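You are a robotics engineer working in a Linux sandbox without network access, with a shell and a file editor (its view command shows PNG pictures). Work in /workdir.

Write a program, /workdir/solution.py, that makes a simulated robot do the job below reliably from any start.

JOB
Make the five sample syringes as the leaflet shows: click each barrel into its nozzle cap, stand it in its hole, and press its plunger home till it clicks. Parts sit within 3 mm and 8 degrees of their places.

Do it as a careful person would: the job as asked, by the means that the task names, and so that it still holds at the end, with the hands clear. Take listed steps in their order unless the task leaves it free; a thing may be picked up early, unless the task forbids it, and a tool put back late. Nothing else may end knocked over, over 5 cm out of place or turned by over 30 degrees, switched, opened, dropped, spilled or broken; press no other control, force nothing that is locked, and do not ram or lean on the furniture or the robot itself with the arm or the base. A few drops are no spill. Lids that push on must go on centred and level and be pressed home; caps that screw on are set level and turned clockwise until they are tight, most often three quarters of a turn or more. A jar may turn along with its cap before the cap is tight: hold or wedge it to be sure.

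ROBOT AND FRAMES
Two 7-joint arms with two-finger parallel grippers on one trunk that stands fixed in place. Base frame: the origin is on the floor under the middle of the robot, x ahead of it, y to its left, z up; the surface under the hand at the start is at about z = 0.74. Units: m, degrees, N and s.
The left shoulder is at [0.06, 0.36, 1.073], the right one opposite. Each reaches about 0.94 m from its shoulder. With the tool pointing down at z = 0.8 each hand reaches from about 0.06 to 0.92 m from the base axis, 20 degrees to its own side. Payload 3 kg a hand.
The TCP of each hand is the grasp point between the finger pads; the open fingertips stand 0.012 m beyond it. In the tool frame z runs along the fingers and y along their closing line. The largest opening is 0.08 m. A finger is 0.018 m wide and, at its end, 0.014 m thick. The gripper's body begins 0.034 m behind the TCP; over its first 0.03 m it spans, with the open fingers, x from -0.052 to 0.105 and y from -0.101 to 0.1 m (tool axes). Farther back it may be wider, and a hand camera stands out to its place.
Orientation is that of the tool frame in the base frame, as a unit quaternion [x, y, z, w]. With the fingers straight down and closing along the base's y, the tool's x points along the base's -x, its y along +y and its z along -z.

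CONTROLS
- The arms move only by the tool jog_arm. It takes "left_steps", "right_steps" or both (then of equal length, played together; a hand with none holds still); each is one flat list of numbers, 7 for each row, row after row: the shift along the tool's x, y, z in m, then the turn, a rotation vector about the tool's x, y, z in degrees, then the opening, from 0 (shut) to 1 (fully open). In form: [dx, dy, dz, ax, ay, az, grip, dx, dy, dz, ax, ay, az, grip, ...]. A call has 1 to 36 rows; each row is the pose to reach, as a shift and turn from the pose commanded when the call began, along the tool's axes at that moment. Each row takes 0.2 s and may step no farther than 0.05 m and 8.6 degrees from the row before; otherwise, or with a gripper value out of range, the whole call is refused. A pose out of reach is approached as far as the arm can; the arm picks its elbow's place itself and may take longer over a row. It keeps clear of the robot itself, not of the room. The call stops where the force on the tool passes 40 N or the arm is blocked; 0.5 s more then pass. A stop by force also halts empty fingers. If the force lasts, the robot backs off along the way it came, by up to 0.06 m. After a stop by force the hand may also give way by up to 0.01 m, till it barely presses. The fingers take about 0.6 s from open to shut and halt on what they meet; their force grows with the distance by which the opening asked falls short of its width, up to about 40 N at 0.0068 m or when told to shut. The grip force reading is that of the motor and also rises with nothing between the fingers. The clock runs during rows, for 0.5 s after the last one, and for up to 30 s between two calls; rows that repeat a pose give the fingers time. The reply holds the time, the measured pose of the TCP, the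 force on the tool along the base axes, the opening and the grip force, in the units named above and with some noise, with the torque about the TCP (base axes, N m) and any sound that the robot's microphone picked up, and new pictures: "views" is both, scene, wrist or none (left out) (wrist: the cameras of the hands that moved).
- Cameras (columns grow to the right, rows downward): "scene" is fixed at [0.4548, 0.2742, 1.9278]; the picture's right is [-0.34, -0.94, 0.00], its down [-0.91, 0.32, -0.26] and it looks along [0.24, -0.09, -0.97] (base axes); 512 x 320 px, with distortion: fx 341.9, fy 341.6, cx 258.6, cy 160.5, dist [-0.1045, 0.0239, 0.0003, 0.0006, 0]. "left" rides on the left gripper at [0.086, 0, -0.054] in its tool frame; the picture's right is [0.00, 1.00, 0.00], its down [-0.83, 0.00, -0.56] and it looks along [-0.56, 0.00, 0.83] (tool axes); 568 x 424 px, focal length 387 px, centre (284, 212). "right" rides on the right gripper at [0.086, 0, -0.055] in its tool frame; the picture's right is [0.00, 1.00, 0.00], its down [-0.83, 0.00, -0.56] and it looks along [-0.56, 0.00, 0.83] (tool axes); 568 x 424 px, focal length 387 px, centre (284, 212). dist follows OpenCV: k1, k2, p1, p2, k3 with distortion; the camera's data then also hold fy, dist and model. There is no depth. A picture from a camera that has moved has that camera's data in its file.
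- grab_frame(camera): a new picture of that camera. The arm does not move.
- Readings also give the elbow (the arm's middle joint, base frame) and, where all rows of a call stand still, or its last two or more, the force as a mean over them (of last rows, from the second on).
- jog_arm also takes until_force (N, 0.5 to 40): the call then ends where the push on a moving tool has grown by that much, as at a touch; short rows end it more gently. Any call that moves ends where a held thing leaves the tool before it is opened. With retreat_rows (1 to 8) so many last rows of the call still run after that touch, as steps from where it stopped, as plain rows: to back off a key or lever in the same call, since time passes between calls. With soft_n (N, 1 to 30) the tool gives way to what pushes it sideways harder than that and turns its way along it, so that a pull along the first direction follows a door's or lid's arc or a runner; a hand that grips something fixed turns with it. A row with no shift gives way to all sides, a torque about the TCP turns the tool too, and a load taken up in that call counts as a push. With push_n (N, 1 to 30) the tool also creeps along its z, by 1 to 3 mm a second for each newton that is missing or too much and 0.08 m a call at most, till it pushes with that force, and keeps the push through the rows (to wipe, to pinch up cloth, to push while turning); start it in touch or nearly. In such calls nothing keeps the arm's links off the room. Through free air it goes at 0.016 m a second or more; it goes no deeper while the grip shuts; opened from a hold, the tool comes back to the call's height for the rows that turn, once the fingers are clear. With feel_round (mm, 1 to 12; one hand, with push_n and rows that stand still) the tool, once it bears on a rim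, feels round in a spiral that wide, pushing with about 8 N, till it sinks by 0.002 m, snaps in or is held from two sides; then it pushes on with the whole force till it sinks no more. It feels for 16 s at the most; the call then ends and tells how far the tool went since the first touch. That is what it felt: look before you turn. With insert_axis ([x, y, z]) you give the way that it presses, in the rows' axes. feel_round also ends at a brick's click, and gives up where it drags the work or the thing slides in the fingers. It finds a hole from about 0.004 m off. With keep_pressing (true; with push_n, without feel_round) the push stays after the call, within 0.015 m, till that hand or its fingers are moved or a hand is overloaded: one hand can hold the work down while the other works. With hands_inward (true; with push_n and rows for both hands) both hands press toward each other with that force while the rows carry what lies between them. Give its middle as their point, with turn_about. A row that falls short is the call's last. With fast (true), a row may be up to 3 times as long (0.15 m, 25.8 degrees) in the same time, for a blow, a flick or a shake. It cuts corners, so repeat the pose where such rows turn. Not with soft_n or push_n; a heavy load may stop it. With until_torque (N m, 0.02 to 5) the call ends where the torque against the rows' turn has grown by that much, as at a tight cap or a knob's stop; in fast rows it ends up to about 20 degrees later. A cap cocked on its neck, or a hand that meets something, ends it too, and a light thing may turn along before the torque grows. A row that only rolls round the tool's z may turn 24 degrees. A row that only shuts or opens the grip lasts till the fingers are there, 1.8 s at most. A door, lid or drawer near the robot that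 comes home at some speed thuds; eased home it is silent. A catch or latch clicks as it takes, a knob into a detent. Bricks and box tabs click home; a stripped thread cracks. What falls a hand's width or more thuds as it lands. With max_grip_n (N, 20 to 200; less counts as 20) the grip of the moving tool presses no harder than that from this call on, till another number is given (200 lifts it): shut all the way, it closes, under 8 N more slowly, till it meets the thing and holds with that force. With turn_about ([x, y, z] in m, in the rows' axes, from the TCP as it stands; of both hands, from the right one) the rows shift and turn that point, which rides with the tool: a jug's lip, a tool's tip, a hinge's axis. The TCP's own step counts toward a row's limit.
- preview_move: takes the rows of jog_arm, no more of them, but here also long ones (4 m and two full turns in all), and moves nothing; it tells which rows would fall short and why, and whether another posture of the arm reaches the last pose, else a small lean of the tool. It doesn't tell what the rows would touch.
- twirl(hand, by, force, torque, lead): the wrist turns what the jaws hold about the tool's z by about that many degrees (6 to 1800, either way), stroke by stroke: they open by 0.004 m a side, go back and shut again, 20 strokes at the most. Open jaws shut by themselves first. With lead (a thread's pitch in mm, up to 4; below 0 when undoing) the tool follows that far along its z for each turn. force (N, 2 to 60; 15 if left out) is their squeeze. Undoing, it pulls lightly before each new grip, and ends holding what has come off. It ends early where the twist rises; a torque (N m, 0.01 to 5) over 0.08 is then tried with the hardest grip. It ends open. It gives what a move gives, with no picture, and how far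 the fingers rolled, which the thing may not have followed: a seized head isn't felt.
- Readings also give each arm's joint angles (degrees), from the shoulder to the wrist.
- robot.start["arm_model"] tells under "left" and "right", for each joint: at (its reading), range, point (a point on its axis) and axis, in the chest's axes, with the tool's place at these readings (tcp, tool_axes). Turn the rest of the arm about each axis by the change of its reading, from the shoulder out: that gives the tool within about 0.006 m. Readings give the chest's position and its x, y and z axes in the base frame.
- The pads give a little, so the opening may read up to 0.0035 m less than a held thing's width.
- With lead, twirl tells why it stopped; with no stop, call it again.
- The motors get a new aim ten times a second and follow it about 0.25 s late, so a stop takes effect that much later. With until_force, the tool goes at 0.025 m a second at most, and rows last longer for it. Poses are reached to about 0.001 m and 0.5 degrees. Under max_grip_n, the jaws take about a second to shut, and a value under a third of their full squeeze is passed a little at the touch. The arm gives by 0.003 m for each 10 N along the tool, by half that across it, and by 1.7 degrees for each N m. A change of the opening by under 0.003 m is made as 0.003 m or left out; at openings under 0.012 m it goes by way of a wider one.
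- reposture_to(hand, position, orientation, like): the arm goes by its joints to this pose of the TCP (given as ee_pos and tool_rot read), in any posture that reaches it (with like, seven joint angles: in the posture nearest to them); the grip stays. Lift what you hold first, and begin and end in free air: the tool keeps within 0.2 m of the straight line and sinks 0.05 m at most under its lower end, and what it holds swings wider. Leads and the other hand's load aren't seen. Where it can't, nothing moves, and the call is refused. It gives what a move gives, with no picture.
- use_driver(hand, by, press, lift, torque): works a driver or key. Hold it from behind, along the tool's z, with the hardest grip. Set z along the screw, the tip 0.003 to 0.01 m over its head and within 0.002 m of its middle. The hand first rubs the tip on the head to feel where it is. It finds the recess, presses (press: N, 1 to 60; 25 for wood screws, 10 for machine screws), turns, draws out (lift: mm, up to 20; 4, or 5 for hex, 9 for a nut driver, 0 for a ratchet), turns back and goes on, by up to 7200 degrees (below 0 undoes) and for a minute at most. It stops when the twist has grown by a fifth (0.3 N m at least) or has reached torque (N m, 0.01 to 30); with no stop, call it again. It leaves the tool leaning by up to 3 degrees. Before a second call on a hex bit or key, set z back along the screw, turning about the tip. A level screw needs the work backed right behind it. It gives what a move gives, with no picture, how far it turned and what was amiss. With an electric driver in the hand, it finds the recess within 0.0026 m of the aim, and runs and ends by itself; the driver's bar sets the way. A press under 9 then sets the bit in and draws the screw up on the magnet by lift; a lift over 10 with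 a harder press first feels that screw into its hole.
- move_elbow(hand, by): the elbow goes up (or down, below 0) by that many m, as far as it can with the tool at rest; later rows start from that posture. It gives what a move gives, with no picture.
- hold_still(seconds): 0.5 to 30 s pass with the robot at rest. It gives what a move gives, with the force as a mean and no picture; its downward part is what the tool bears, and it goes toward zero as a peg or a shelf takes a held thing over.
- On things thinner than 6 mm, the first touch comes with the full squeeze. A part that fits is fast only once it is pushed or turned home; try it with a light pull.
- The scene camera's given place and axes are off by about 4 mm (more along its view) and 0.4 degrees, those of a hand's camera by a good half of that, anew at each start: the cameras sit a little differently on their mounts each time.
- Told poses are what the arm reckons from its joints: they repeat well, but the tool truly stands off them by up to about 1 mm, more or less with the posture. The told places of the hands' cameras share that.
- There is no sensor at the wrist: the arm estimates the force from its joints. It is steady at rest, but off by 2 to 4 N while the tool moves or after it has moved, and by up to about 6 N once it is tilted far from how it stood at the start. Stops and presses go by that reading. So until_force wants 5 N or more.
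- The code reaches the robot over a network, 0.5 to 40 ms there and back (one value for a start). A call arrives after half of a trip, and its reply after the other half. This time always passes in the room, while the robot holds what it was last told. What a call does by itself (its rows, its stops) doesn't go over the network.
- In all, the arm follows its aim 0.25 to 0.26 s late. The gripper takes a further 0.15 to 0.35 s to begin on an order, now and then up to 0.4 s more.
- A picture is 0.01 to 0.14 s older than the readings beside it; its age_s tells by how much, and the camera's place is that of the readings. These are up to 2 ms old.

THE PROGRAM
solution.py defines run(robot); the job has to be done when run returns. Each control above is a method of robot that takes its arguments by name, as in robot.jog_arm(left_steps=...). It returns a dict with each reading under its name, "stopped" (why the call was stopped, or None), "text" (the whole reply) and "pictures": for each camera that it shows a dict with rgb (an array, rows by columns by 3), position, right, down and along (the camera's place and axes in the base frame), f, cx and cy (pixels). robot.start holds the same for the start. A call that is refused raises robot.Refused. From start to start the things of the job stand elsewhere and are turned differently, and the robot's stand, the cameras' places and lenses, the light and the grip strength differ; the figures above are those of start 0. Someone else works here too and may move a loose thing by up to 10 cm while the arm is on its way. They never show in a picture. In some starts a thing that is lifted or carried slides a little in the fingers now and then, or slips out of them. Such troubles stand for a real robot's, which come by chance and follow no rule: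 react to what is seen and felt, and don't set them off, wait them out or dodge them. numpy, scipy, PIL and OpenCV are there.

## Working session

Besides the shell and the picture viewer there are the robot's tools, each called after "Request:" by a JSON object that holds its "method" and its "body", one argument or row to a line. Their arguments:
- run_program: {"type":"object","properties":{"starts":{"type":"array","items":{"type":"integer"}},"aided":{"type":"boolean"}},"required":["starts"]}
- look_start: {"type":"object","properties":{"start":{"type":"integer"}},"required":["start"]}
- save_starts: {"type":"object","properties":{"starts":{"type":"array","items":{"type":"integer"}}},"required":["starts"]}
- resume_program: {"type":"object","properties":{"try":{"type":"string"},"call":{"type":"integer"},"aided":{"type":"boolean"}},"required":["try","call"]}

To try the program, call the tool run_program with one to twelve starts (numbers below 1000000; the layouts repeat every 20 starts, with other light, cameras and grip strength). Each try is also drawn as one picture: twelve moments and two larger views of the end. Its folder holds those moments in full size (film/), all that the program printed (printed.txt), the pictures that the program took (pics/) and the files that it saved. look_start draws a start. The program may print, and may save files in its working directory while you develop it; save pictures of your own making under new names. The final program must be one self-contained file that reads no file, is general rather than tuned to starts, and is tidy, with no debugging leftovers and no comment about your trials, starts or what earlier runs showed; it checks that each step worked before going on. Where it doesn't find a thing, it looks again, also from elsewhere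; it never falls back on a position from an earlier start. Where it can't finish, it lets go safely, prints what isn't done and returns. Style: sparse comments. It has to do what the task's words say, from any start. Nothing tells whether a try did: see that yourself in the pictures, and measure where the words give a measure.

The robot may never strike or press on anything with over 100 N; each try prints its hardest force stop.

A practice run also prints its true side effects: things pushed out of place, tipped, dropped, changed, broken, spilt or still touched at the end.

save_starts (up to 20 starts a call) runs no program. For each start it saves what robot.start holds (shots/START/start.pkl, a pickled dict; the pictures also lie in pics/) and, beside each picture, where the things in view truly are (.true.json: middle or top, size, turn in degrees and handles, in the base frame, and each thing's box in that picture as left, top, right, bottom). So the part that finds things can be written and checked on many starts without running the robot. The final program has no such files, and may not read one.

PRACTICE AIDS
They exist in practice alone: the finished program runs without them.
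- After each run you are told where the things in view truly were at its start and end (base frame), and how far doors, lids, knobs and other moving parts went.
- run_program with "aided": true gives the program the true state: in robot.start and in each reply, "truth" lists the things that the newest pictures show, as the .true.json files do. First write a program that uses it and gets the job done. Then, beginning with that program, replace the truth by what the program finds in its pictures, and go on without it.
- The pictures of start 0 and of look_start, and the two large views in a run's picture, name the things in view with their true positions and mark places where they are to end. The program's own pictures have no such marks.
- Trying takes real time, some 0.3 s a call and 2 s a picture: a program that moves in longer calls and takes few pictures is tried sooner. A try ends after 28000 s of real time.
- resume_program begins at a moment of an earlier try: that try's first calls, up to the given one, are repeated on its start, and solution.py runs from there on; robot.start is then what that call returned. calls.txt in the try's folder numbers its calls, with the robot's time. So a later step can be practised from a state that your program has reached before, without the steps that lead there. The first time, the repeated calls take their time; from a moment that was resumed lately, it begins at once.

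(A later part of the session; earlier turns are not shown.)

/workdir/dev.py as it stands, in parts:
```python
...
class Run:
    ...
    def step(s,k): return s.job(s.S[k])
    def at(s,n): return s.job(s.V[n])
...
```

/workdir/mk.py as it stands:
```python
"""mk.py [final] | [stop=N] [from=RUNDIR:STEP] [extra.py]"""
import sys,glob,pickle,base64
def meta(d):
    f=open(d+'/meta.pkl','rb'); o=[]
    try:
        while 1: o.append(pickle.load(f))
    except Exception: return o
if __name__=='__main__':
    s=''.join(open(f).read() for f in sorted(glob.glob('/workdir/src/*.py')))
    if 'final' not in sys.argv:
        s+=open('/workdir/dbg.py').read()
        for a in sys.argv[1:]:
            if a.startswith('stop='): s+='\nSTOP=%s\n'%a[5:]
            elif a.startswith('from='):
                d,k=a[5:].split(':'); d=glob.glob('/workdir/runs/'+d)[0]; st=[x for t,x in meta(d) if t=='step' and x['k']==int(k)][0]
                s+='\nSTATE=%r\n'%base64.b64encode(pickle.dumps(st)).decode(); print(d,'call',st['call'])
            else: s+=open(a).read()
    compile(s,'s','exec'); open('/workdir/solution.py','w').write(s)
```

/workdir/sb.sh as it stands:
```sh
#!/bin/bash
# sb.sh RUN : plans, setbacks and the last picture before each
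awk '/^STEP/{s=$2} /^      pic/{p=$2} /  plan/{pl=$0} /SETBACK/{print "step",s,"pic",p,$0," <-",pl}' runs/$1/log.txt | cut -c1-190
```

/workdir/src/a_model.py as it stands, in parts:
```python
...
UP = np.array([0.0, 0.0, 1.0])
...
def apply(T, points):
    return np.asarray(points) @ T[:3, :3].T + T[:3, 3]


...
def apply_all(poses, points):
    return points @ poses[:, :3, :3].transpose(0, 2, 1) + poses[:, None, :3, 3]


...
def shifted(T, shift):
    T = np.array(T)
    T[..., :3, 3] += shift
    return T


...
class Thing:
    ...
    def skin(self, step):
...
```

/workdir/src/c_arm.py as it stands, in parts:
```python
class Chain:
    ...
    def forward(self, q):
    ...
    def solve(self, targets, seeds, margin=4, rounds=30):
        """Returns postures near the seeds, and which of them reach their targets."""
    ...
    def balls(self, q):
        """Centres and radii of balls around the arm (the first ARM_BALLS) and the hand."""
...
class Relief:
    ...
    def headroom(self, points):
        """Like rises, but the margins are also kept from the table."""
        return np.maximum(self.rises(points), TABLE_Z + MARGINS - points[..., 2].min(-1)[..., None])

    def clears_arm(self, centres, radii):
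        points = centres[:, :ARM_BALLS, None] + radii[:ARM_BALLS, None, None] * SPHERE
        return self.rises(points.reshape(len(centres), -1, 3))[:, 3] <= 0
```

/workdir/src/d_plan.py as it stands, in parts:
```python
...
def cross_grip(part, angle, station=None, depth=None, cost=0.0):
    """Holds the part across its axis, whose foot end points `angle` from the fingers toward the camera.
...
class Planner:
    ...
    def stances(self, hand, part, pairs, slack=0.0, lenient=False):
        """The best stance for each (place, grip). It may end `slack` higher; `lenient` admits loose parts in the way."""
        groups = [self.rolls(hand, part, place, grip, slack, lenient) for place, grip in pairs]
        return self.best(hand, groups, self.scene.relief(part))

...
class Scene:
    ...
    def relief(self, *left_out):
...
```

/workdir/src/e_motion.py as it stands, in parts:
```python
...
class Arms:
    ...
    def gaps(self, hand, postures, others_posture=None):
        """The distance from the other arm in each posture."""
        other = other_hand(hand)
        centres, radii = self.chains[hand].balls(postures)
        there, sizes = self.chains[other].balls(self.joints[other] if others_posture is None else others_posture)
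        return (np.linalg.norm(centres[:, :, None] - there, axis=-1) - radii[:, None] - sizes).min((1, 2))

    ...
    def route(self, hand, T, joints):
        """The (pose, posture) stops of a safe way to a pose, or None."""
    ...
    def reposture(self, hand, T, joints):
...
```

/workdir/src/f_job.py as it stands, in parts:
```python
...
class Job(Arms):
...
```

```bash
cd /workdir && cat src/b_wfind.py; for r in 3 5 11 16 1 19; do echo == $r; ./sb.sh 015_start$r; done
```

```text
def presence(thing, views, others):
    """For the thing's coloured and its plain parts: the pixels that speak for it, and those that could."""
    counts = np.zeros((2, 2))
    others = [o for o in others if o is not thing]
    skin = thing.skin(0.02)
    for view in views:
        uv = view.project(apply(thing.world(view.tools), skin))
        if not view.shows(uv).any():
            continue
        low, high = np.maximum(uv.min(0) - 5, 0), np.minimum(uv.max(0) + 5, view.surfaces.shape[::-1])
        step = max(1, np.sqrt(np.prod(high - low) / 2000))
        uv = np.stack(np.meshgrid(*[np.arange(a, b, step) for a, b in zip(low, high)]), -1).reshape(-1, 2)
        depth, owner, own = cast([thing], view.tools, view.eye, view.rays(uv))
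        uv, depth, own = (x[(owner == 0) & view.shows(uv)] for x in (uv, depth, LABELS[own]))
        behind, _, other = cast(others + view.other_arm, view.tools, view.eye, view.rays(uv))
        seen, other = view.surface_at(uv), LABELS[other]
        telling = (depth < behind) & (own != other)
        agrees = (seen == own) | (np.isin(seen, (WHITE, DARK)) & (own >= WHITE) & (seen != other))
        for k, part in enumerate((own < WHITE, own >= WHITE)):
            counts[:, k] += step ** 2 * np.array([(telling & part & agrees).sum(), (telling & part).sum()])
    return counts


def share(hits, total, doubt, guess=0.0):
    return (hits + guess * doubt) / (total + doubt)


def likeness(part, views, others, doubt=25):
    """From 0 to 1: how well the views agree with the part's colours, or do not speak against them."""
    return share(*presence(part, views, others), np.array([doubt, 200]), 1).prod()


def overhead(views, height, unseen):
    """Averages the views' fixture masks on a level plane: a grid of CELL from CORNER."""
    cells = np.dstack([np.indices((190, 430)).transpose(1, 2, 0) * CELL + CORNER, np.full((190, 430), TABLE_Z + height)])
    total, count = 1e-3 * unseen, 1e-3
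    for view in views:
        uv = view.project(cells)
        shown = view.shows(uv)[..., None]
        layers = cv2.blur(np.dstack(fixture_masks(view)).astype(np.float32), (3, 3))
        total, count = total + np.atleast_3d(sample(layers, uv)) * shown, count + shown
    return (total / count).astype(np.float32)


def fixture_masks(view):
    value = cv2.blur(view.rgb.max(-1), (3, 3))
    holes = value < 0.55 * cv2.morphologyEx(value, cv2.MORPH_CLOSE, np.ones((45, 45)))
    return view.surfaces != TABLE, view.surfaces == DARK, holes & (view.surfaces == DARK)


def fixture_template(thing, yaw):
    """Weights for the layers of fixture_masks around a fixture that is turned by `yaw`."""
    x, y = np.moveaxis((np.indices((131, 131)).transpose(1, 2, 0) - 65) * CELL @ about(UP, yaw)[:2, :2], -1, 0)

    def block(half_x, half_y, shift=0.0):
        return np.clip(np.minimum(half_x - abs(x - shift), half_y - abs(y)) / CELL + 0.5, 0, 1)

    def mean(mask):
        return mask / mask.sum()

    if thing.kind == "leaflet":
        sheet = block(0.035, 0.21, 0.035)
        edge = mean(block(0.006, 0.21, 0.006)) - mean(block(0.006, 0.21, -0.006))
        ends = mean(block(0.012, 0.25, 0.012) - block(0.012, 0.22, 0.012))
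        return [mean(sheet) + edge - 0.5 * ends, 0 * x, 0 * x]
    half = thing.boxes[1 if thing.kind == "rack" else 0][1]
    face = block(half[0], half[1])
    rim = mean(block(half[0] + 0.016, half[1] + 0.016) - face)
    if thing.kind == "rack":
        return [1.5 * mean(face) - 1.5 * rim, -0.7 * mean(face), -mean(face)]
    holes = sum(np.clip((r - np.hypot(x - hx, y - hy)) / CELL + 0.5, 0, 1) for hx, hy, _, r in thing.holes)
    return [0.5 * mean(face) - 0.5 * rim, 0.3 * mean(face), (2 * holes - face) / holes.sum()]


def find_fixture(thing, views, others):
    """Finds the rack, a holder or the leaflet by its look from above; returns the pose or None."""
    height = {"leaflet": 0, "rack": RACK_H}.get(thing.kind, 2 * thing.boxes[0][1][2])
    layers = overhead(views, height, 1 if thing.kind == "rack" else 0.5)
    lean = about([0, 1, 0], LEAFLET_LEAN * (thing.kind == "leaflet"))
    guesses = []
    for yaw in np.arange(-180, 180, 4) if "holder" in thing.kind else np.arange(-45, 46, 3):
        score = sum(cv2.filter2D(layers[..., k], -1, w.astype(np.float32)) for k, w in enumerate(fixture_template(thing, yaw)))
        for _ in range(2):
            i, j = np.unravel_index(score.argmax(), score.shape)
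            T = pose([*(CORNER + CELL * np.array([i, j])), TABLE_Z], about(UP, yaw) @ lean)
            if all(o.distance(T[:3, 3] + 0.01 * UP) > 0 for o in others if o.boxes):
                guesses.append((score[i, j], T))
            score[max(i - 10, 0):i + 10, max(j - 25, 0):j + 25] = -9
    results = []
    for T in distinct(guesses, np.array([[0, 0.13, 0], [0, -0.13, 0]]), 0.03, 6):
        trial = thing.at(T)
        met = fit({trial: [0.006, 0.006, 0, 0, 0, 0.05]}, views, others, (9, 5, 3, 2), drift=0.002)[trial]
        results.append((share(*met, 40), trial.T))
        if len(results) >= 2 and max(r[0] for r in results) > 0.55:
            break
    quality, T = max(results, key=lambda r: r[0], default=(0, None))
    find_fixture.q = sorted([r[0] for r in results])[::-1]
    return T if quality > 0.4 else None


def distinct(guesses, marks, apart, count):
    """The best poses among (score, pose) pairs that put the marks in different places."""
    chosen = []
    for _, T in sorted(guesses, key=lambda g: -g[0]):
        if len(chosen) < count and all(abs(apply(T, marks) - apply(C, marks)).max() > apart for C in chosen):
            chosen.append(T)
    return chosen


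def colour_spots(size, views, others):
    """Points at which rays through patches of a size's colour meet, apart from those on known things."""
    eyes, rays = [], []
    for view in views:
        _, _, stats, centres = cv2.connectedComponentsWithStats((view.surfaces == size).astype(np.uint8))
        found = view.rays(centres[1:][(stats[1:, 4] >= 7) & view.shows(centres[1:])])
        rays += list(found)
        eyes += [view.eye] * len(found)
    if len(rays) < 2:
        return []
    eyes, rays = np.array(eyes), np.array(rays)
    a, b = np.triu_indices(len(rays), 1)
    base, normal = eyes[b] - eyes[a], np.cross(rays[a], rays[b])
    sine2 = np.maximum((normal ** 2).sum(1), 1e-9)
    ends = [eyes[k] + rays[k] * ((np.cross(base, rays[m]) * normal).sum(1) / sine2)[:, None] for k, m in ((a, b), (b, a))]
    points = (ends[0] + ends[1]) / 2
    keep = ((np.linalg.norm(ends[0] - ends[1], axis=1) < 0.011) & (sine2 > 0.015) & (np.linalg.norm(base, axis=1) > 0.02)
            & (points[:, 2] > TABLE_Z - 0.01) & (points[:, 2] < TABLE_Z + 0.2))
    for other in others:
        keep &= other.distance(points) > (0.02 if other.kind == "leaflet" else 0.003 if other.size == size else -0.004)
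    points, spots = points[keep], []
    while len(points) and len(spots) < 25:
        near = np.linalg.norm(points[:, None] - points, axis=2) < 0.011
        group = near[near.sum(1).argmax()]
        spots.append(np.median(points[group], 0))
        points = points[~group]
    return spots


def resting_rise(part):
    """The upward part of the axis of a part that lies on the table."""
    rises = np.linspace(-0.15, 0.15, 301)
    return rises[np.argmin(part.below(rises) + rises * part.middle[2])]


def part_guesses(part, spot, views, others):
    """Scored poses that put the part's topmost coloured piece on the spot: upright, lying or leaning."""
    mark = max((z0 + z1) / 2 for z0, z1, _, s in part.rods if s == part.size)
    rest = resting_rise(part)
    slants = [(rest, 30)] if part.kind == "cap" else [(rest, 4)] + [(r, 6) for r in np.sin(np.radians(np.arange(-36, 85, 6)))]
    axes = np.array([UP, -UP] + [heading(a) * np.sqrt(1 - r * r) + r * UP for r, step in slants for a in range(0, 360, step)])
    origins = spot - mark * axes
    air = origins[:, 2] - part.below(axes[:, 2]) - TABLE_Z
    settled = ((abs(axes[:, 2]) == 1) | (axes[:, 2] == rest)) & (abs(air) < 0.012)
    probes = origins[:, None] + axes[:, None] * np.linspace(part.foot + 0.002, part.top - 0.002, 10)[:, None]
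    worth = np.full(ROBOT + 1, 0.4)
    worth[[TABLE, WHITE, part.size]] = 0, 0.3 if part.kind == "cap" else 0.9, 1
    total, count = np.zeros(probes.shape[:2]), np.zeros(probes.shape[:2])
    for view in views:
        if view.shows(view.project(spot), -100):
            uv = view.project(probes)
            shown = view.shows(uv)
            total, count = total + worth[view.surface_at(uv)] * shown, count + shown
    score = share(total, count, 0.3, 0.5).mean(1) + 0.1 * settled + 0.3 * settled * (axes[:, 2] == 1)
    possible = settled | ((air > -0.008) & (air < 0.07))
    for other in others:
        if other.distance(spot) < 0.15:
            possible &= other.distance(probes[:, 3:]).min(1) > -0.003
    origins[:, 2] -= air * settled
    best = [k for k in np.argsort(-score) if possible[k]]
    return [(score[k], pose(origins[k], frame(axes[k]))) for k in best[:12]]


def find_part(part, views, others, hunches=()):
    """Finds a barrel, cap or plunger from its colour or near one of some likely poses; returns the pose or None."""
    results = []
    ends = UP * np.array([[part.foot], [part.top]])
    groups = [part_guesses(part, spot, views, others) for spot in colour_spots(part.size, views, others)]
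    for guesses in [[(1, T) for T in hunches]] + sorted(filter(None, groups), key=lambda g: -g[0][0])[:8]:
        for T in distinct([g for g in guesses if g[0] > 0.5], ends, 0.005 if part.kind == "cap" else 0.012, 5):
            trial = part.at(T)
            near = [v for v in views if v.shows(v.project(apply(T, ends))).any()]
            around = [o for o in others if o.distance(trial.place) < 0.15]
            if share(*presence(trial, near, around), 10, 0.3)[0] < 0.12:
                continue
            met = fit({trial: [0.004] * 3 + [0.08] * 3}, near, around, (7, 4, 2, 2), drift=0.0004)[trial]
            colour, plain = share(*presence(trial, near, around), 20, np.array([0.3, 1]))
            results.append((colour * plain * share(*met, 6), trial.T))
        if results and max(r[0] for r in results) > 0.5:
            break
    quality, T = max(results, key=lambda r: r[0], default=(0, None))
    find_part.q = [quality] + sorted([r[0] for r in results if abs(r[1] - T)[:3, 2:].max() > 0.1])[::-1][:2]
    if quality < 0.25:
        return None
    found = part.at(T)
    if part.kind == "cap" and bore_votes(found, views, others) < 0:
        found.T = T @ END_FOR_END
    return settle(found)


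def bore_votes(cap, views, others):
    """Above zero if the views show the dark bore at the cap's top, below zero if at its foot."""
    votes = 0.0
    for view, (z, sign) in itertools.product(views, ((cap.top, 1), (cap.foot, -1))):
        points = apply(cap.T, [UP * z] + [UP * z + 0.82 * CAP_R[cap.size] * heading(a) for a in range(0, 360, 45)])
        facing, uv = sign * unit(view.eye - points[0]) @ cap.T[:3, 2], view.project(points)
        if facing > 0.45 and view.shows(uv).all() and unhidden(points, view.eye, others, view.tools).all():
            value = sample(view.rgb, uv).max(-1)
            votes += sign * facing * np.clip(4 * (0.7 - value[0] / np.median(value[1:])), -1, 1)
    return votes


def unhidden(points, eye, things, tools):
    return cast(things, tools, eye, unit(points - eye))[0] > np.linalg.norm(points - eye, axis=1) - 3 * MM


def settle(part):
    """The part's pose, set exactly onto the table if it stands or lies there."""
    axis, rest = part.T[:3, 2], resting_rise(part)
    if axis[2] > 0.985 and abs(part.T[2, 3] - TABLE_Z) < 2.5 * MM and part.kind != "barrel":
        return pose([*part.place[:2], TABLE_Z])
    flat = lying(part, part.place, np.degrees(np.arctan2(axis[1], axis[0])))
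    if abs(axis[2] - rest) * part.top < 2.5 * MM and abs(part.at(flat).place[2] - part.place[2]) < 1.5 * MM:
        return flat
    return part.T


def lying(part, spot, azimuth):
    rise = resting_rise(part)
    axis = heading(azimuth) * np.sqrt(1 - rise ** 2) + rise * UP
    return pose([*(spot[:2] - axis[:2] * part.middle[2]), TABLE_Z + part.below(rise)], frame(axis))
== 3
step 1 pic 22   SETBACK the 5 ml barrel is not where it was  <-   plan 1.0 5 ml barrel left -98 [0.73 0.3  0.75] [0.6 0.5]
step 4 pic 31   SETBACK the 5 ml barrel is not where it was  <-   plan 0.3 5 ml barrel left -90 [0.83 0.38 0.75] [0.6 0.5]
step 7 pic 40   SETBACK the 5 ml barrel is not where it was  <-   plan 0.5 5 ml barrel left -90 [0.82 0.41 0.75] [0.62 0.5 ]
step 10 pic 49   SETBACK the 5 ml barrel is not where it was  <-   plan 1.0 5 ml barrel left -90 [0.8  0.42 0.75] [0.62 0.5 ]
step 14 pic 58   SETBACK the left arm has no clear way  <-   plan 0.5 5 ml barrel left 45 [0.6  0.54 0.75] 
step 16 pic 61   SETBACK the left arm has no clear way  <-   plan 0.4 5 ml barrel left 55 [0.6  0.54 0.75] 
== 5
step 2 pic 24   SETBACK the fingers did not close on the 30 ml barrel  <-   plan 1.2 30 ml barrel left pinch [0.81 0.21 0.76] [0.78 0.59]
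step 3 pic 26   SETBACK the fingers did not close on the 30 ml barrel  <-   plan 1.2 30 ml barrel left pinch [0.81 0.21 0.76] [0.78 0.6 ]
step 4 pic 28   SETBACK the fingers did not close on the 30 ml barrel  <-   plan 3.7 30 ml barrel left pinch [0.81 0.21 0.76] [0.78 0.59]
step 5 pic 30   SETBACK the fingers did not close on the 30 ml barrel  <-   plan 3.7 30 ml barrel left pinch [0.81 0.2  0.76] [0.78 0.6 ]
== 11
step 8 pic 39   SETBACK the 60 ml barrel slipped out of the fingers  <-   plan 0.3 60 ml barrel left 37 [0.67 0.69 0.76] 
step 14 pic 61   SETBACK the 5 ml barrel is not where it was  <-   plan 2.3 5 ml barrel left -90 [0.57 0.35 0.75] [0.63 0.66]
step 30 pic 110   SETBACK the left arm has no clear way  <-   plan 1.0 30 ml barrel left 45 [0.58 0.56 0.76] 
step 31 pic 112   SETBACK the left arm has no clear way  <-   plan 3.5 30 ml barrel left 45 [0.58 0.56 0.76] 
step 32 pic 113   SETBACK the left arm has no clear way  <-   plan 0.2 30 ml barrel left -90 [0.58 0.56 0.76] [0.66 0.29]
step 33 pic 114   SETBACK the left arm has no clear way  <-   plan 0.4 30 ml barrel left -90 [0.58 0.56 0.76] [0.66 0.29]
step 37 pic 122   SETBACK the left arm has no clear way  <-   plan 0.4 30 ml barrel left 45 [0.62 0.33 0.76] 
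step 53 pic 157   SETBACK the 5 ml plunger did not go into the 5 ml barrel  <-   plan 0.2 5 ml plunger right 50 [ 0.64 -0.41  0.78] 
step 54 pic 160   SETBACK the 5 ml plunger did not go into the 5 ml barrel  <-   plan 0.2 5 ml plunger right 50 [ 0.64 -0.41  0.78] 
== 16
step 12 pic 56   SETBACK something is not where it should be  <-   plan 1.1 10 ml barrel right 45 [ 0.75 -0.45  0.75] 
step 27 pic 113   SETBACK the 20 ml cap is the other way round  <-   plan 0.2 20 ml cap left 44 [0.62 0.59 0.75] [0.61 0.59]
step 28 pic 115   SETBACK the 20 ml cap is not where it was  <-   plan 0.2 20 ml cap left 132 [0.61 0.6  0.75] [0.61 0.58]
== 1
step 15 pic 77   SETBACK the 5 ml barrel is not where it was  <-   plan 0.4 5 ml barrel left -90 [0.77 0.64 0.75] [0.68 0.61]
step 17 pic 82   SETBACK there is no room to grip the 5 ml barrel  <-   plan 0.1 5 ml barrel left -90 [0.65 0.72 0.75] [0.68 0.61]
== 19
step 1 pic 38   SETBACK the left arm has no clear way  <-   plan 1.4 20 ml barrel left 77 [0.67 0.26 0.75] 
step 5 pic 53   SETBACK the 10 ml barrel is not where it was  <-   plan 1.4 10 ml barrel left 60 [0.67 0.39 0.77] [0.72 0.53]
step 20 pic 109   SETBACK there is no way to take the 5 ml barrel  <-   plan 0.4 30 ml barrel left 45 [0.72 0.6  0.76] 
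step 21 pic 110   SETBACK there is no way to take the 5 ml barrel  <-   plan 0.4 30 ml barrel left 45 [0.72 0.6  0.76] 
step 22 pic 111   SETBACK there is no way to take the 5 ml barrel  <-   plan 0.4 30 ml barrel left 45 [0.72 0.6  0.76] 
```

```bash
cd /workdir && export OMP_NUM_THREADS=1 && awk '/^STEP 14 /,/^STEP 15 /' runs/015_start3/log.txt | cut -c1-200; awk '/^STEP 30 /,/^STEP 34 /' runs/015_start11/log.txt | cut -c1-200
```

```text
STEP 14 call 239 clock 362.7 cpu 78 held None
  plan 0.5 5 ml barrel left 45 [0.6  0.54 0.75] 
      c240 rep l [502.7 284.4 909.2] F [0.3, 0.2, -0.4] w 0.08   
      pic 57 left
      c243 rep l [586.5 559.1 909.5] F [-0.1, -0.6, -0.1] w 0.08   
      pic 58 left
  SETBACK the left arm has no clear way
STEP 15 call 245 clock 370.4 cpu 80 held None
STEP 30 call 588 clock 938.9 cpu 162 held None
  plan 1.0 30 ml barrel left 45 [0.58 0.56 0.76] 
      c589 rep l [582.1 724.1 909.6] F [0.3, -2.4, -0.1] w 0.0797   
      pic 109 left
      c592 rep l [597.4 537.5 914. ] F [1.7, -1.2, -0.2] w 0.0797   
      pic 110 left
  SETBACK the left arm has no clear way
STEP 31 call 594 clock 945.5 cpu 164 held None
  plan 3.5 30 ml barrel left 45 [0.58 0.56 0.76] 
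      c595 rep l [573.6 711.1 909.6] F [1.8, -2.2, 0.3] w 0.0797   
      pic 111 left
      c598 rep l [604.7 543.2 914.5] F [1.3, -2.2, -0.5] w 0.0797   
      pic 112 left
  SETBACK the left arm has no clear way
STEP 32 call 600 clock 952.1 cpu 166 held None
  plan 0.2 30 ml barrel left -90 [0.58 0.56 0.76] [0.66 0.29]
      pic 113 left
  SETBACK the left arm has no clear way
STEP 33 call 602 clock 955.9 cpu 168 held None
  plan 0.4 30 ml barrel left -90 [0.58 0.56 0.76] [0.66 0.29]
      pic 114 left
  SETBACK the left arm has no clear way
STEP 34 call 604 clock 960.5 cpu 172 held None
```

```bash
cd /workdir && export OMP_NUM_THREADS=1 && cat > x1.py <<'E'
from dev import *
for run,k,name in(('015_start11',33,'30 ml barrel'),('015_start3',15,'5 ml barrel')):
    R=Run(run); j=R.step(k); h='left'
    print(j.tools[h],j.joints[h], len(j.scene.unexplored), j.scene.missing)
    rel=j.scene.relief()
    print('headroom',rel.headroom(apply(j.tools[h],j.skin(h))))
    T=j.chains[h].forward(j.joints[h])[0][0]
    print('fk',T[:3,3]-j.tools[h][:3,3], rel.headroom(apply(T,j.skin(h))))
    print('arm',rel.clears_arm(*j.chains[h].balls(j.joints[h])), j.gaps(h,j.joints[h]))
    o='right'; print(j.tools[o],j.joints[o]); print('headroom',rel.headroom(apply(j.tools[o],j.skin(o))))
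    print([str(t) for t in j.scene.missing])
E
python x1.py; grep -n "REFUSED" runs/015_start{3,11}/log.txt | head
```

```text
[[-0.67  0.64 -0.37  0.6 ]
 [ 0.56  0.77  0.31  0.54]
 [ 0.48 -0.   -0.88  0.91]
 [ 0.    0.    0.    1.  ]] [-13.4  25.4   1.6 106.3 -24.7  69.1 -38.7] 0 []
headroom [-0.13 -0.13 -0.13 -0.12 -0.11 -0.1 ]
fk [ 0. -0.  0.] [-0.13 -0.13 -0.13 -0.12 -0.11 -0.1 ]
arm [ True] [0.59]
[[-1.    0.    0.    0.42]
 [ 0.    1.   -0.   -0.42]
 [-0.   -0.   -1.    1.1 ]
 [ 0.    0.    0.    1.  ]] [ -7.9 -34.2  -1.3 147.2  -0.9  66.9  -8.6]
headroom [-0.35 -0.35 -0.34 -0.34 -0.33 -0.32]
[]
[[ 0.44 -0.86  0.25  0.59]
 [-0.75 -0.5  -0.42  0.56]
 [ 0.49 -0.   -0.87  0.91]
 [ 0.    0.    0.    1.  ]] [-25.5  16.6  -1.4 123.6  42.9  46.7  61.2] 0 []
headroom [-0.15 -0.15 -0.15 -0.14 -0.11 -0.09]
fk [-0. -0. -0.] [-0.15 -0.15 -0.15 -0.14 -0.11 -0.09]
arm [ True] [0.62]
[[-1.    0.    0.    0.42]
 [ 0.    1.   -0.   -0.42]
 [-0.    0.   -1.    1.1 ]
 [ 0.    0.    0.    1.  ]] [ -8.6 -34.2  -0.7 147.2  -0.4  66.8  -9. ]
headroom [-0.35 -0.35 -0.34 -0.34 -0.33 -0.32]
[]
runs/015_start3/log.txt:237:   REFUSED reposture_to it found no way there; nothing moved
runs/015_start3/log.txt:239:   REFUSED reposture_to it found no way there; nothing moved
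runs/015_start3/log.txt:241:   REFUSED reposture_to it found no way there; nothing moved
runs/015_start3/log.txt:243:   REFUSED reposture_to it found no way there; nothing moved
runs/015_start3/log.txt:245:   REFUSED reposture_to it found no way there; nothing moved
runs/015_start3/log.txt:247:   REFUSED reposture_to it found no way there; nothing moved
runs/015_start3/log.txt:250:   REFUSED reposture_to it found no way there; nothing moved
runs/015_start3/log.txt:252:   REFUSED reposture_to it found no way there; nothing moved
runs/015_start3/log.txt:254:   REFUSED reposture_to it found no way there; nothing moved
runs/015_start3/log.txt:256:   REFUSED reposture_to it found no way there; nothing moved
```

```bash
cd /workdir && export OMP_NUM_THREADS=1 && cat > x1.py <<'E'
from dev import *
for run,k,name,ang in(('015_start11',33,'30 ml barrel',45),('015_start3',15,'5 ml barrel',45)):
    R=Run(run); j=R.step(k); h='left'; p=j.by[name]
    s=j.planner.stances(h,p,[(p.T,cross_grip(p,ang))])[0]
    rel=j.scene.relief()
    print(s.hover,s.joints,s.opening,j.widths[h])
    print('headroom',rel.headroom(apply(s.hover,j.skin(h)))*1e3)
    print(j.route(h,s.hover,s.joints) is None)
E
python x1.py; sed -n 225,262p runs/015_start3/log.txt | cut -c1-160
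```

```text
[[-0.   -1.   -0.    0.58]
 [-0.74  0.   -0.67  0.6 ]
 [ 0.67 -0.   -0.74  0.8 ]
 [ 0.    0.    0.    1.  ]] [-34.38  41.8   -0.04  99.31  36.04  70.35  33.19] 0.032600000000000004 0.0797
headroom [-29.03 -28.03 -26.03 -13.74   3.15  15.16]
True
[[ 0.38 -0.86  0.33  0.59]
 [-0.66 -0.5  -0.56  0.56]
 [ 0.65 -0.   -0.76  0.8 ]
 [ 0.    0.    0.    1.  ]] [-29.37  32.4    0.47 118.62  61.03  47.55  40.95] 0.021400000000000002 0.08
headroom [-42.93 -41.93 -38.6  -28.07   2.13  19.98]
True
      pic 59 left
      c249 rep l [585.3 560.6 909.1] F [-1.4, 0.6, -1.6] w 0.08   
      pic 60 left
      c252 rep l [586.6 556.9 799.5] F [-0.2, -1.0, 0.0] w 0.08   
      pic 61 left
      c255 jog l [586.6 556.9 799.5] F [-0.1, -1.1, -0.1] w 0.0336   
      c256 jog l [586.6 556.6 764.5] F [0.5, -0.3, 0.5] w 0.0336 8  
      c257 jog l [587.5 557.4 757.1] F [0.0, 1.1, 0.5] w 0.0336 8  
      c258 jog l [586.1 557.4 757. ] F [-0.2, 1.7, 0.7] w 0.0137   
      c259 jog l [586.5 557.6 784.4] F [0.1, -0.1, -0.3] w 0.0137   
STEP 16 call 259 clock 389.9 cpu 83 held 5 ml barrel
      c260 rep l [586.7 557.6 824.5] F [0.6, -0.4, -1.9] w 0.0137   
   REFUSED reposture_to it found no way there; nothing moved
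      c261 rep l [586.6 557.4 864.5] F [-0.7, -1.6, -0.1] w 0.0137   
   REFUSED reposture_to it found no way there; nothing moved
      c262 rep l [586.  557.2 904.1] F [-0.5, 1.1, -0.4] w 0.0137   
   REFUSED reposture_to it found no way there; nothing moved
      c263 rep l [586.  557.4 943.9] F [-0.6, -0.1, 0.3] w 0.0137   
   REFUSED reposture_to it found no way there; nothing moved
      c264 rep l [585.6 557.1 983.8] F [-1.3, 0.8, -0.4] w 0.0137   
   REFUSED reposture_to it found no way there; nothing moved
      c265 rep l [ 586.   557.  1023.9] F [0.1, -0.1, 0.2] w 0.0137   
   REFUSED reposture_to it found no way there; nothing moved
  SETBACK the left arm has no clear way
STEP 17 call 265 clock 398.0 cpu 86 held 5 ml barrel
   REFUSED reposture_to it found no way there; nothing moved
      c266 rep l [ 585.6  557.2 1064.2] F [0.1, -1.3, 0.2] w 0.0137   
   REFUSED reposture_to it found no way there; nothing moved
      c267 rep l [ 585.2  557.6 1104.5] F [0.3, 0.3, 0.5] w 0.0137   
   REFUSED reposture_to it found no way there; nothing moved
      c268 rep l [ 584.7  558.2 1144.1] F [-0.7, -0.8, -1.2] w 0.0137   
   REFUSED reposture_to it found no way there; nothing moved
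      c269 rep l [ 584.3  558.2 1184. ] F [-0.2, -0.8, -0.3] w 0.0137   
      c270 rep l [533.5 319.3 857. ] F [1.6, 1.0, 0.9] w 0.0137   
      pic 62 left
  hold 5 ml barrel q 0.75 foot [ 1.29 -0.28 -1.03] ang -0.7 y 0.2
      c273 jog l [534.4 316.9 845.2] F [-0.5, -0.9, 1.3] w 0.0137 8  
      c274 jog l [534.6 317.2 837.6] F [-1.2, 0.1, 0.3] w 0.0137 8  
```

```bash
cd /workdir && ls runs/015_start3; sed -n 258,285p runs/015_start3/calls.txt | cut -c1-300; grep -c REFUSED runs/01[145]*/log.txt
```

```text
calls.txt
film
film.png
log.txt
meta.pkl
pics
printed.txt
solution.py
258 388.8 s jog_arm
259 389.9 s jog_arm
260 391.3 s reposture_to
261 392.6 s reposture_to
262 394.1 s reposture_to
263 395.4 s reposture_to
264 396.7 s reposture_to
265 398.0 s reposture_to
266 400.1 s reposture_to
267 401.4 s reposture_to
268 403.0 s reposture_to
269 404.5 s reposture_to
270 410.7 s reposture_to
271 411.7 s hold_still
272 411.7 s grab_frame
273 412.9 s jog_arm
274 414.2 s jog_arm
275 415.2 s hold_still
276 415.3 s grab_frame
277 418.0 s reposture_to
278 419.4 s reposture_to
279 420.4 s hold_still
280 420.5 s grab_frame
281 421.9 s jog_arm
282 423.0 s jog_arm
283 423.7 s jog_arm
284 424.9 s jog_arm
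285 426.0 s jog_arm
runs/011_start0/log.txt:0
runs/011_start14/log.txt:0
runs/011_start2/log.txt:0
runs/011_start4/log.txt:0
runs/011_start6/log.txt:0
runs/011_start7/log.txt:1
runs/014_start10/log.txt:0
runs/014_start12/log.txt:0
runs/014_start17/log.txt:0
runs/014_start5/log.txt:2
runs/014_start8/log.txt:0
runs/014_start9/log.txt:0
runs/015_start1/log.txt:1
runs/015_start11/log.txt:6
runs/015_start16/log.txt:2
runs/015_start19/log.txt:10
runs/015_start3/log.txt:10
runs/015_start5/log.txt:4
```

```bash
cd /workdir && grep -B2 -A2 REFUSED runs/015_start{1,11,16,5}/log.txt runs/014_start5/log.txt | cut -c6-130 | head -120
```

```text
015_start1/log.txt-STEP 6 call 179 clock 288.1 cpu 48 held 20 ml barrel
015_start1/log.txt-      c180 rep l [649.6 282.2 889.3] F [-0.2, -1.6, -0.7] w 0.0211   
015_start1/log.txt:   REFUSED reposture_to it found no way there; nothing moved
015_start1/log.txt-      c181 rep l [649.1 281.9 928.9] F [1.9, -1.9, -1.2] w 0.0211   
015_start1/log.txt-      c182 rep l [601.1 338.6 893.4] F [-2.3, -6.0, -1.5] w 0.0211   

015_start11/log.txt-STEP 37 call 648 clock 1022.2 cpu 180 held 30 ml barrel
015_start11/log.txt-      c649 rep l [579.3 346.2 855.3] F [-1.0, -3.0, -1.5] w 0.0248   
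015_start11/log.txt:   REFUSED reposture_to it found no way there; nothing moved
015_start11/log.txt:   REFUSED reposture_to it found no way there; nothing moved
015_start11/log.txt-      c650 rep l [579.1 345.5 895.2] F [-1.7, -1.4, -1.5] w 0.0248   
015_start11/log.txt:   REFUSED reposture_to it found no way there; nothing moved
015_start11/log.txt:   REFUSED reposture_to it found no way there; nothing moved
015_start11/log.txt:   REFUSED reposture_to it found no way there; nothing moved
015_start11/log.txt-      c651 rep l [578.7 345.5 935.2] F [-1.4, -1.3, -0.6] w 0.0248   
015_start11/log.txt:   REFUSED reposture_to it found no way there; nothing moved
015_start11/log.txt-  SETBACK the left arm has no clear way
015_start11/log.txt-STEP 38 call 651 clock 1027.1 cpu 182 held 30 ml barrel

015_start16/log.txt-STEP 22 call 483 clock 740.0 cpu 128 held 30 ml barrel
015_start16/log.txt-      c484 rep l [631.6 595.1 825.8] F [1.7, -2.2, 0.3] w 0.0251   
015_start16/log.txt:   REFUSED reposture_to it found no way there; nothing moved
015_start16/log.txt:   REFUSED reposture_to it found no way there; nothing moved
015_start16/log.txt-      c485 rep l [631.7 595.4 865.7] F [-1.0, 0.5, -1.7] w 0.0251   
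015_start16/log.txt-      c486 rep l [825.  137.9 896.8] F [1.0, -1.1, 0.8] w 0.0251   

015_start5/log.txt-      c374 jog l [576.5 415.4 819.9] F [0.3, 0.6, -1.2] w 0.0215   
015_start5/log.txt-STEP 17 call 374 clock 603.8 cpu 109 held 20 ml barrel
015_start5/log.txt:   REFUSED reposture_to it found no way there; nothing moved
015_start5/log.txt:   REFUSED reposture_to it found no way there; nothing moved
015_start5/log.txt-      c375 rep l [576.1 415.  909.5] F [0.8, 1.6, -1.0] w 0.0215   
015_start5/log.txt-      c376 rep l [652.6 109.9 889.2] F [0.3, 0.9, -0.9] w 0.0215   

015_start5/log.txt-STEP 22 call 473 clock 767.9 cpu 137 held 60 ml barrel
015_start5/log.txt-      c474 rep l [623.7 595.1 830.5] F [1.8, 0.6, 0.8] w 0.0296   
015_start5/log.txt:   REFUSED reposture_to it found no way there; nothing moved
015_start5/log.txt:   REFUSED reposture_to it found no way there; nothing moved
015_start5/log.txt-      c475 rep l [623.5 595.3 870.3] F [0.2, -0.6, -1.5] w 0.0296   
015_start5/log.txt-      c476 rep l [ 534.8  -92.2 1005.2] F [1.2, 0.9, -0.9] w 0.0296   

014_start5/log.txt-      c277 jog l [575.6 414.9 819.4] F [0.5, 0.4, -1.2] w 0.0215   
014_start5/log.txt-STEP 12 call 277 clock 418.6 cpu 57 held 20 ml barrel
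014_start5/log.txt:   REFUSED reposture_to it found no way there; nothing moved
014_start5/log.txt:   REFUSED reposture_to it found no way there; nothing moved
014_start5/log.txt-      c278 rep l [574.8 414.6 909.8] F [-0.1, 0.1, -1.7] w 0.0215   
014_start5/log.txt-      c279 rep l [653.  108.5 889.2] F [-0.5, 0.0, -0.2] w 0.0215   
```

```bash
cd /workdir && export OMP_NUM_THREADS=1 && cat > x1.py <<'E'
from dev import *
np.set_printoptions(precision=3)
for run,k,n in(('015_start3',16,62),('015_start3',17,62),('015_start19',1,39),('015_start19',2,39)):
    R=Run(run); j=R.step(k); h='left'; q0=j.joints[h]; q1=R.at(n).joints[h]
    print(q0,q1)
    Q=np.linspace(q0,q1,11); T=j.chains[h].forward(Q)[0]; P=T[:,:3,3]
    print(P.T, np.linalg.norm(P-np.linspace(P[0],P[-1],11),axis=1).max())
    p=j.scene.held
    print(apply_all(T,apply(p.T,p.skin(.01)))[...,2].min(1), T[:,2,2])
E
python x1.py
```

```text
[-26.   32.6   0.5 119.9  54.6  38.4  47.5] [  -9.4   13.4    2.3  143.9   95.1   48.8 -151.9]
[[0.586 0.585 0.582 0.579 0.574 0.569 0.563 0.557 0.549 0.541 0.533]
 [0.557 0.53  0.503 0.478 0.452 0.428 0.404 0.381 0.36  0.339 0.319]
 [0.784 0.791 0.798 0.805 0.813 0.82  0.827 0.835 0.842 0.849 0.856]] 0.013824923330386119
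[0.767 0.774 0.782 0.786 0.789 0.791 0.789 0.787 0.787 0.79  0.795] [-0.859 -0.835 -0.809 -0.783 -0.755 -0.726 -0.696 -0.666 -0.636 -0.605 -0.575]
[-23.3   5.6  -5.4 121.   37.6  58.6  69.9] [  -9.4   13.4    2.3  143.9   95.1   48.8 -151.9]
[[0.585 0.59  0.592 0.592 0.589 0.585 0.579 0.57  0.56  0.547 0.533]
 [0.557 0.527 0.498 0.471 0.444 0.42  0.396 0.375 0.354 0.336 0.319]
 [1.024 1.006 0.988 0.971 0.955 0.938 0.922 0.905 0.889 0.872 0.856]] 0.03198413497279887
[1.007 0.988 0.972 0.955 0.933 0.91  0.884 0.858 0.834 0.813 0.795] [-0.858 -0.82  -0.78  -0.741 -0.703 -0.669 -0.638 -0.613 -0.594 -0.581 -0.575]
[ 15.6  29.1  -8.4 123.1  28.   18.1  95.1] [   3.    35.3    3.3  105.1   98.8   63.4 -139.9]
[[0.656 0.654 0.653 0.654 0.656 0.662 0.67  0.681 0.694 0.71  0.727]
 [0.301 0.293 0.281 0.266 0.248 0.229 0.208 0.189 0.171 0.155 0.144]
 [0.822 0.817 0.815 0.815 0.819 0.826 0.838 0.854 0.874 0.899 0.928]] 0.05695639920508748
[0.804 0.799 0.796 0.795 0.799 0.808 0.806 0.804 0.803 0.811 0.834] [-0.976 -0.971 -0.954 -0.921 -0.872 -0.806 -0.722 -0.62  -0.502 -0.371 -0.228]
[ 15.7  23.9  -5.8 108.7   2.9  47.7  63.8] [   3.    35.3    3.3  105.1   98.8   63.4 -139.9]
[[0.679 0.672 0.667 0.665 0.665 0.668 0.674 0.683 0.695 0.71  0.727]
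 [0.248 0.236 0.223 0.208 0.193 0.179 0.166 0.155 0.147 0.143 0.144]
 [0.923 0.912 0.903 0.897 0.894 0.894 0.897 0.902 0.909 0.918 0.928]] 0.0500934878453325
[0.891 0.889 0.885 0.878 0.874 0.863 0.851 0.839 0.83  0.827 0.834] [-1.    -0.991 -0.964 -0.918 -0.855 -0.776 -0.682 -0.577 -0.464 -0.347 -0.228]
```

```bash
cd /workdir && cat > e1.py <<'E'

def run(robot):
    j=Job(robot); h='left'; ch=j.chains[h]
    print(ch.range)
    q0=j.joints[h].copy(); T0=j.tools[h].copy()
    T0=shifted(T0,.04*UP); q0=ch.solve(T0,q0)[0][0]
    print(j.reposture(h,T0,q0)); q0=j.joints[h].copy()
    q1=np.array([-9.4,13.4,2.3,143.9,95.1,48.8,-151.9])
    for f in (1,.9,.8,.7,.6,.5,.4,.3,.2):
        q=q0+f*(q1-q0); ok=j.reposture(h,ch.forward(q)[0][0],q); print(f,ok,j.joints[h],q)
        if ok: break
    for f in (1,.9,.8,.7,.6,.5,.4,.3,.2):
        q=q0+f*(q1-q0); ok=j.reposture(h,ch.forward(q)[0][0],q); print(f,ok,j.joints[h],q)
        if ok: break
    print('back')
    for f in (0,.1,.2,.3,.4,.5):
        q=q0+f*(q1-q0); ok=j.reposture(h,ch.forward(q)[0][0],q); print(f,ok,j.joints[h],q)
        if ok: break
E
python mk.py 'from=015_start3:16' e1.py
```

```text
/workdir/runs/015_start3 call 259
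```

Request:
{"method": "resume_program", "body": {
  "try": "015_start3",
  "call": 259,
  "aided": true
}}

```text
start 3: the program ran to its end; ended at 402 s after 8 calls; force stops 0; side effects: barrel is still touched; picture: runs/016_start3/film.png
truly, at the start (base frame, m): nozzle cap middle [0.535, 0.314, 0.753], turned -88.0 degrees; nozzle cap middle [0.612, 0.254, 0.753], turned -173.0 degrees; nozzle cap middle [0.659, 0.009, 0.753], turned -18.0 degrees; nozzle cap middle [0.559, 0.315, 0.753], turned 18.0 degrees; nozzle cap middle [0.652, 0.212, 0.753], turned -60.0 degrees; five millilitre barrel middle [0.734, 0.298, 0.749], turned -88.0 degrees; plunger middle [0.767, -0.24, 0.779], turned -24.0 degrees; ten millilitre barrel middle [0.583, 0.447, 0.751], turned 37.0 degrees; plunger middle [0.68, -0.343, 0.8], turned -90.0 degrees; twenty millilitre barrel middle [0.602, 0.297, 0.753], turned -46.0 degrees; plunger middle [0.669, 0.092, 0.795], turned -18.0 degrees; thirty millilitre barrel middle [0.678, 0.633, 0.755], turned -56.0 degrees; plunger middle [0.6, -0.37, 0.799], turned -163.0 degrees; sixty millilitre barrel middle [0.803, 0.499, 0.757], turned -52.0 degrees; plunger middle [0.588, -0.152, 0.808], turned 163.0 degrees; plunger holder middle [0.68, -0.235, 0.757], turned -90.0 degrees
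truly, at the end (base frame, m): nozzle cap middle [0.535, 0.314, 0.753], turned -88.0 degrees; nozzle cap middle [0.612, 0.254, 0.753], turned -173.0 degrees; nozzle cap middle [0.659, 0.009, 0.753], turned -18.0 degrees; nozzle cap middle [0.559, 0.315, 0.753], turned 18.0 degrees; nozzle cap middle [0.652, 0.212, 0.753], turned -60.0 degrees; five millilitre barrel middle [0.584, 0.481, 0.823], turned -1.0 degrees; plunger middle [0.767, -0.24, 0.779], turned -24.0 degrees; ten millilitre barrel middle [0.583, 0.447, 0.751], turned 37.0 degrees; plunger middle [0.68, -0.343, 0.8], turned -90.0 degrees; twenty millilitre barrel middle [0.602, 0.297, 0.753], turned -46.0 degrees; plunger middle [0.669, 0.092, 0.795], turned -18.0 degrees; thirty millilitre barrel middle [0.678, 0.633, 0.755], turned -56.0 degrees; plunger middle [0.6, -0.37, 0.799], turned -163.0 degrees; sixty millilitre barrel middle [0.803, 0.499, 0.757], turned -52.0 degrees; plunger middle [0.588, -0.152, 0.808], turned 163.0 degrees; barrel holder middle [0.68, 0.435, 0.758], turned -90.0 degrees
[[-164.  164.]
 [ -99.   99.]
 [-164.  164.]
 [   6.  174.]
 [-164.  164.]
 [ -33.  179.]
 [-209.  119.]]
True
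1 False [-25.2  27.1  -0.9 121.8  51.8  41.1  51.2] [  -9.4   13.4    2.3  143.9   95.1   48.8 -151.9]
0.9 False [-25.2  27.1  -0.9 121.8  51.8  41.1  51.2] [ -10.98   14.77    1.98  141.69   90.77   48.03 -131.59]
0.8 True [ -12.7   16.2    1.7  139.5   86.4   47.5 -111.4] [ -12.56   16.14    1.66  139.48   86.44   47.26 -111.28]
1 True [ -11.3   13.4    4.2  143.9   94.7   48.3 -151.5] [  -9.4   13.4    2.3  143.9   95.1   48.8 -151.9]
back
0 False [ -11.3   13.4    4.2  143.9   94.7   48.3 -151.5] [-25.2  27.1  -0.9 121.8  51.8  41.1  51.2]
0.1 False [ -11.3   13.4    4.2  143.9   94.7   48.3 -151.5] [-23.62  25.73  -0.58 124.01  56.13  41.87  30.89]
0.2 True [-22.   24.3  -0.3 126.4  61.   42.6  10. ] [-22.04  24.36  -0.26 126.22  60.46  42.64  10.58]
```

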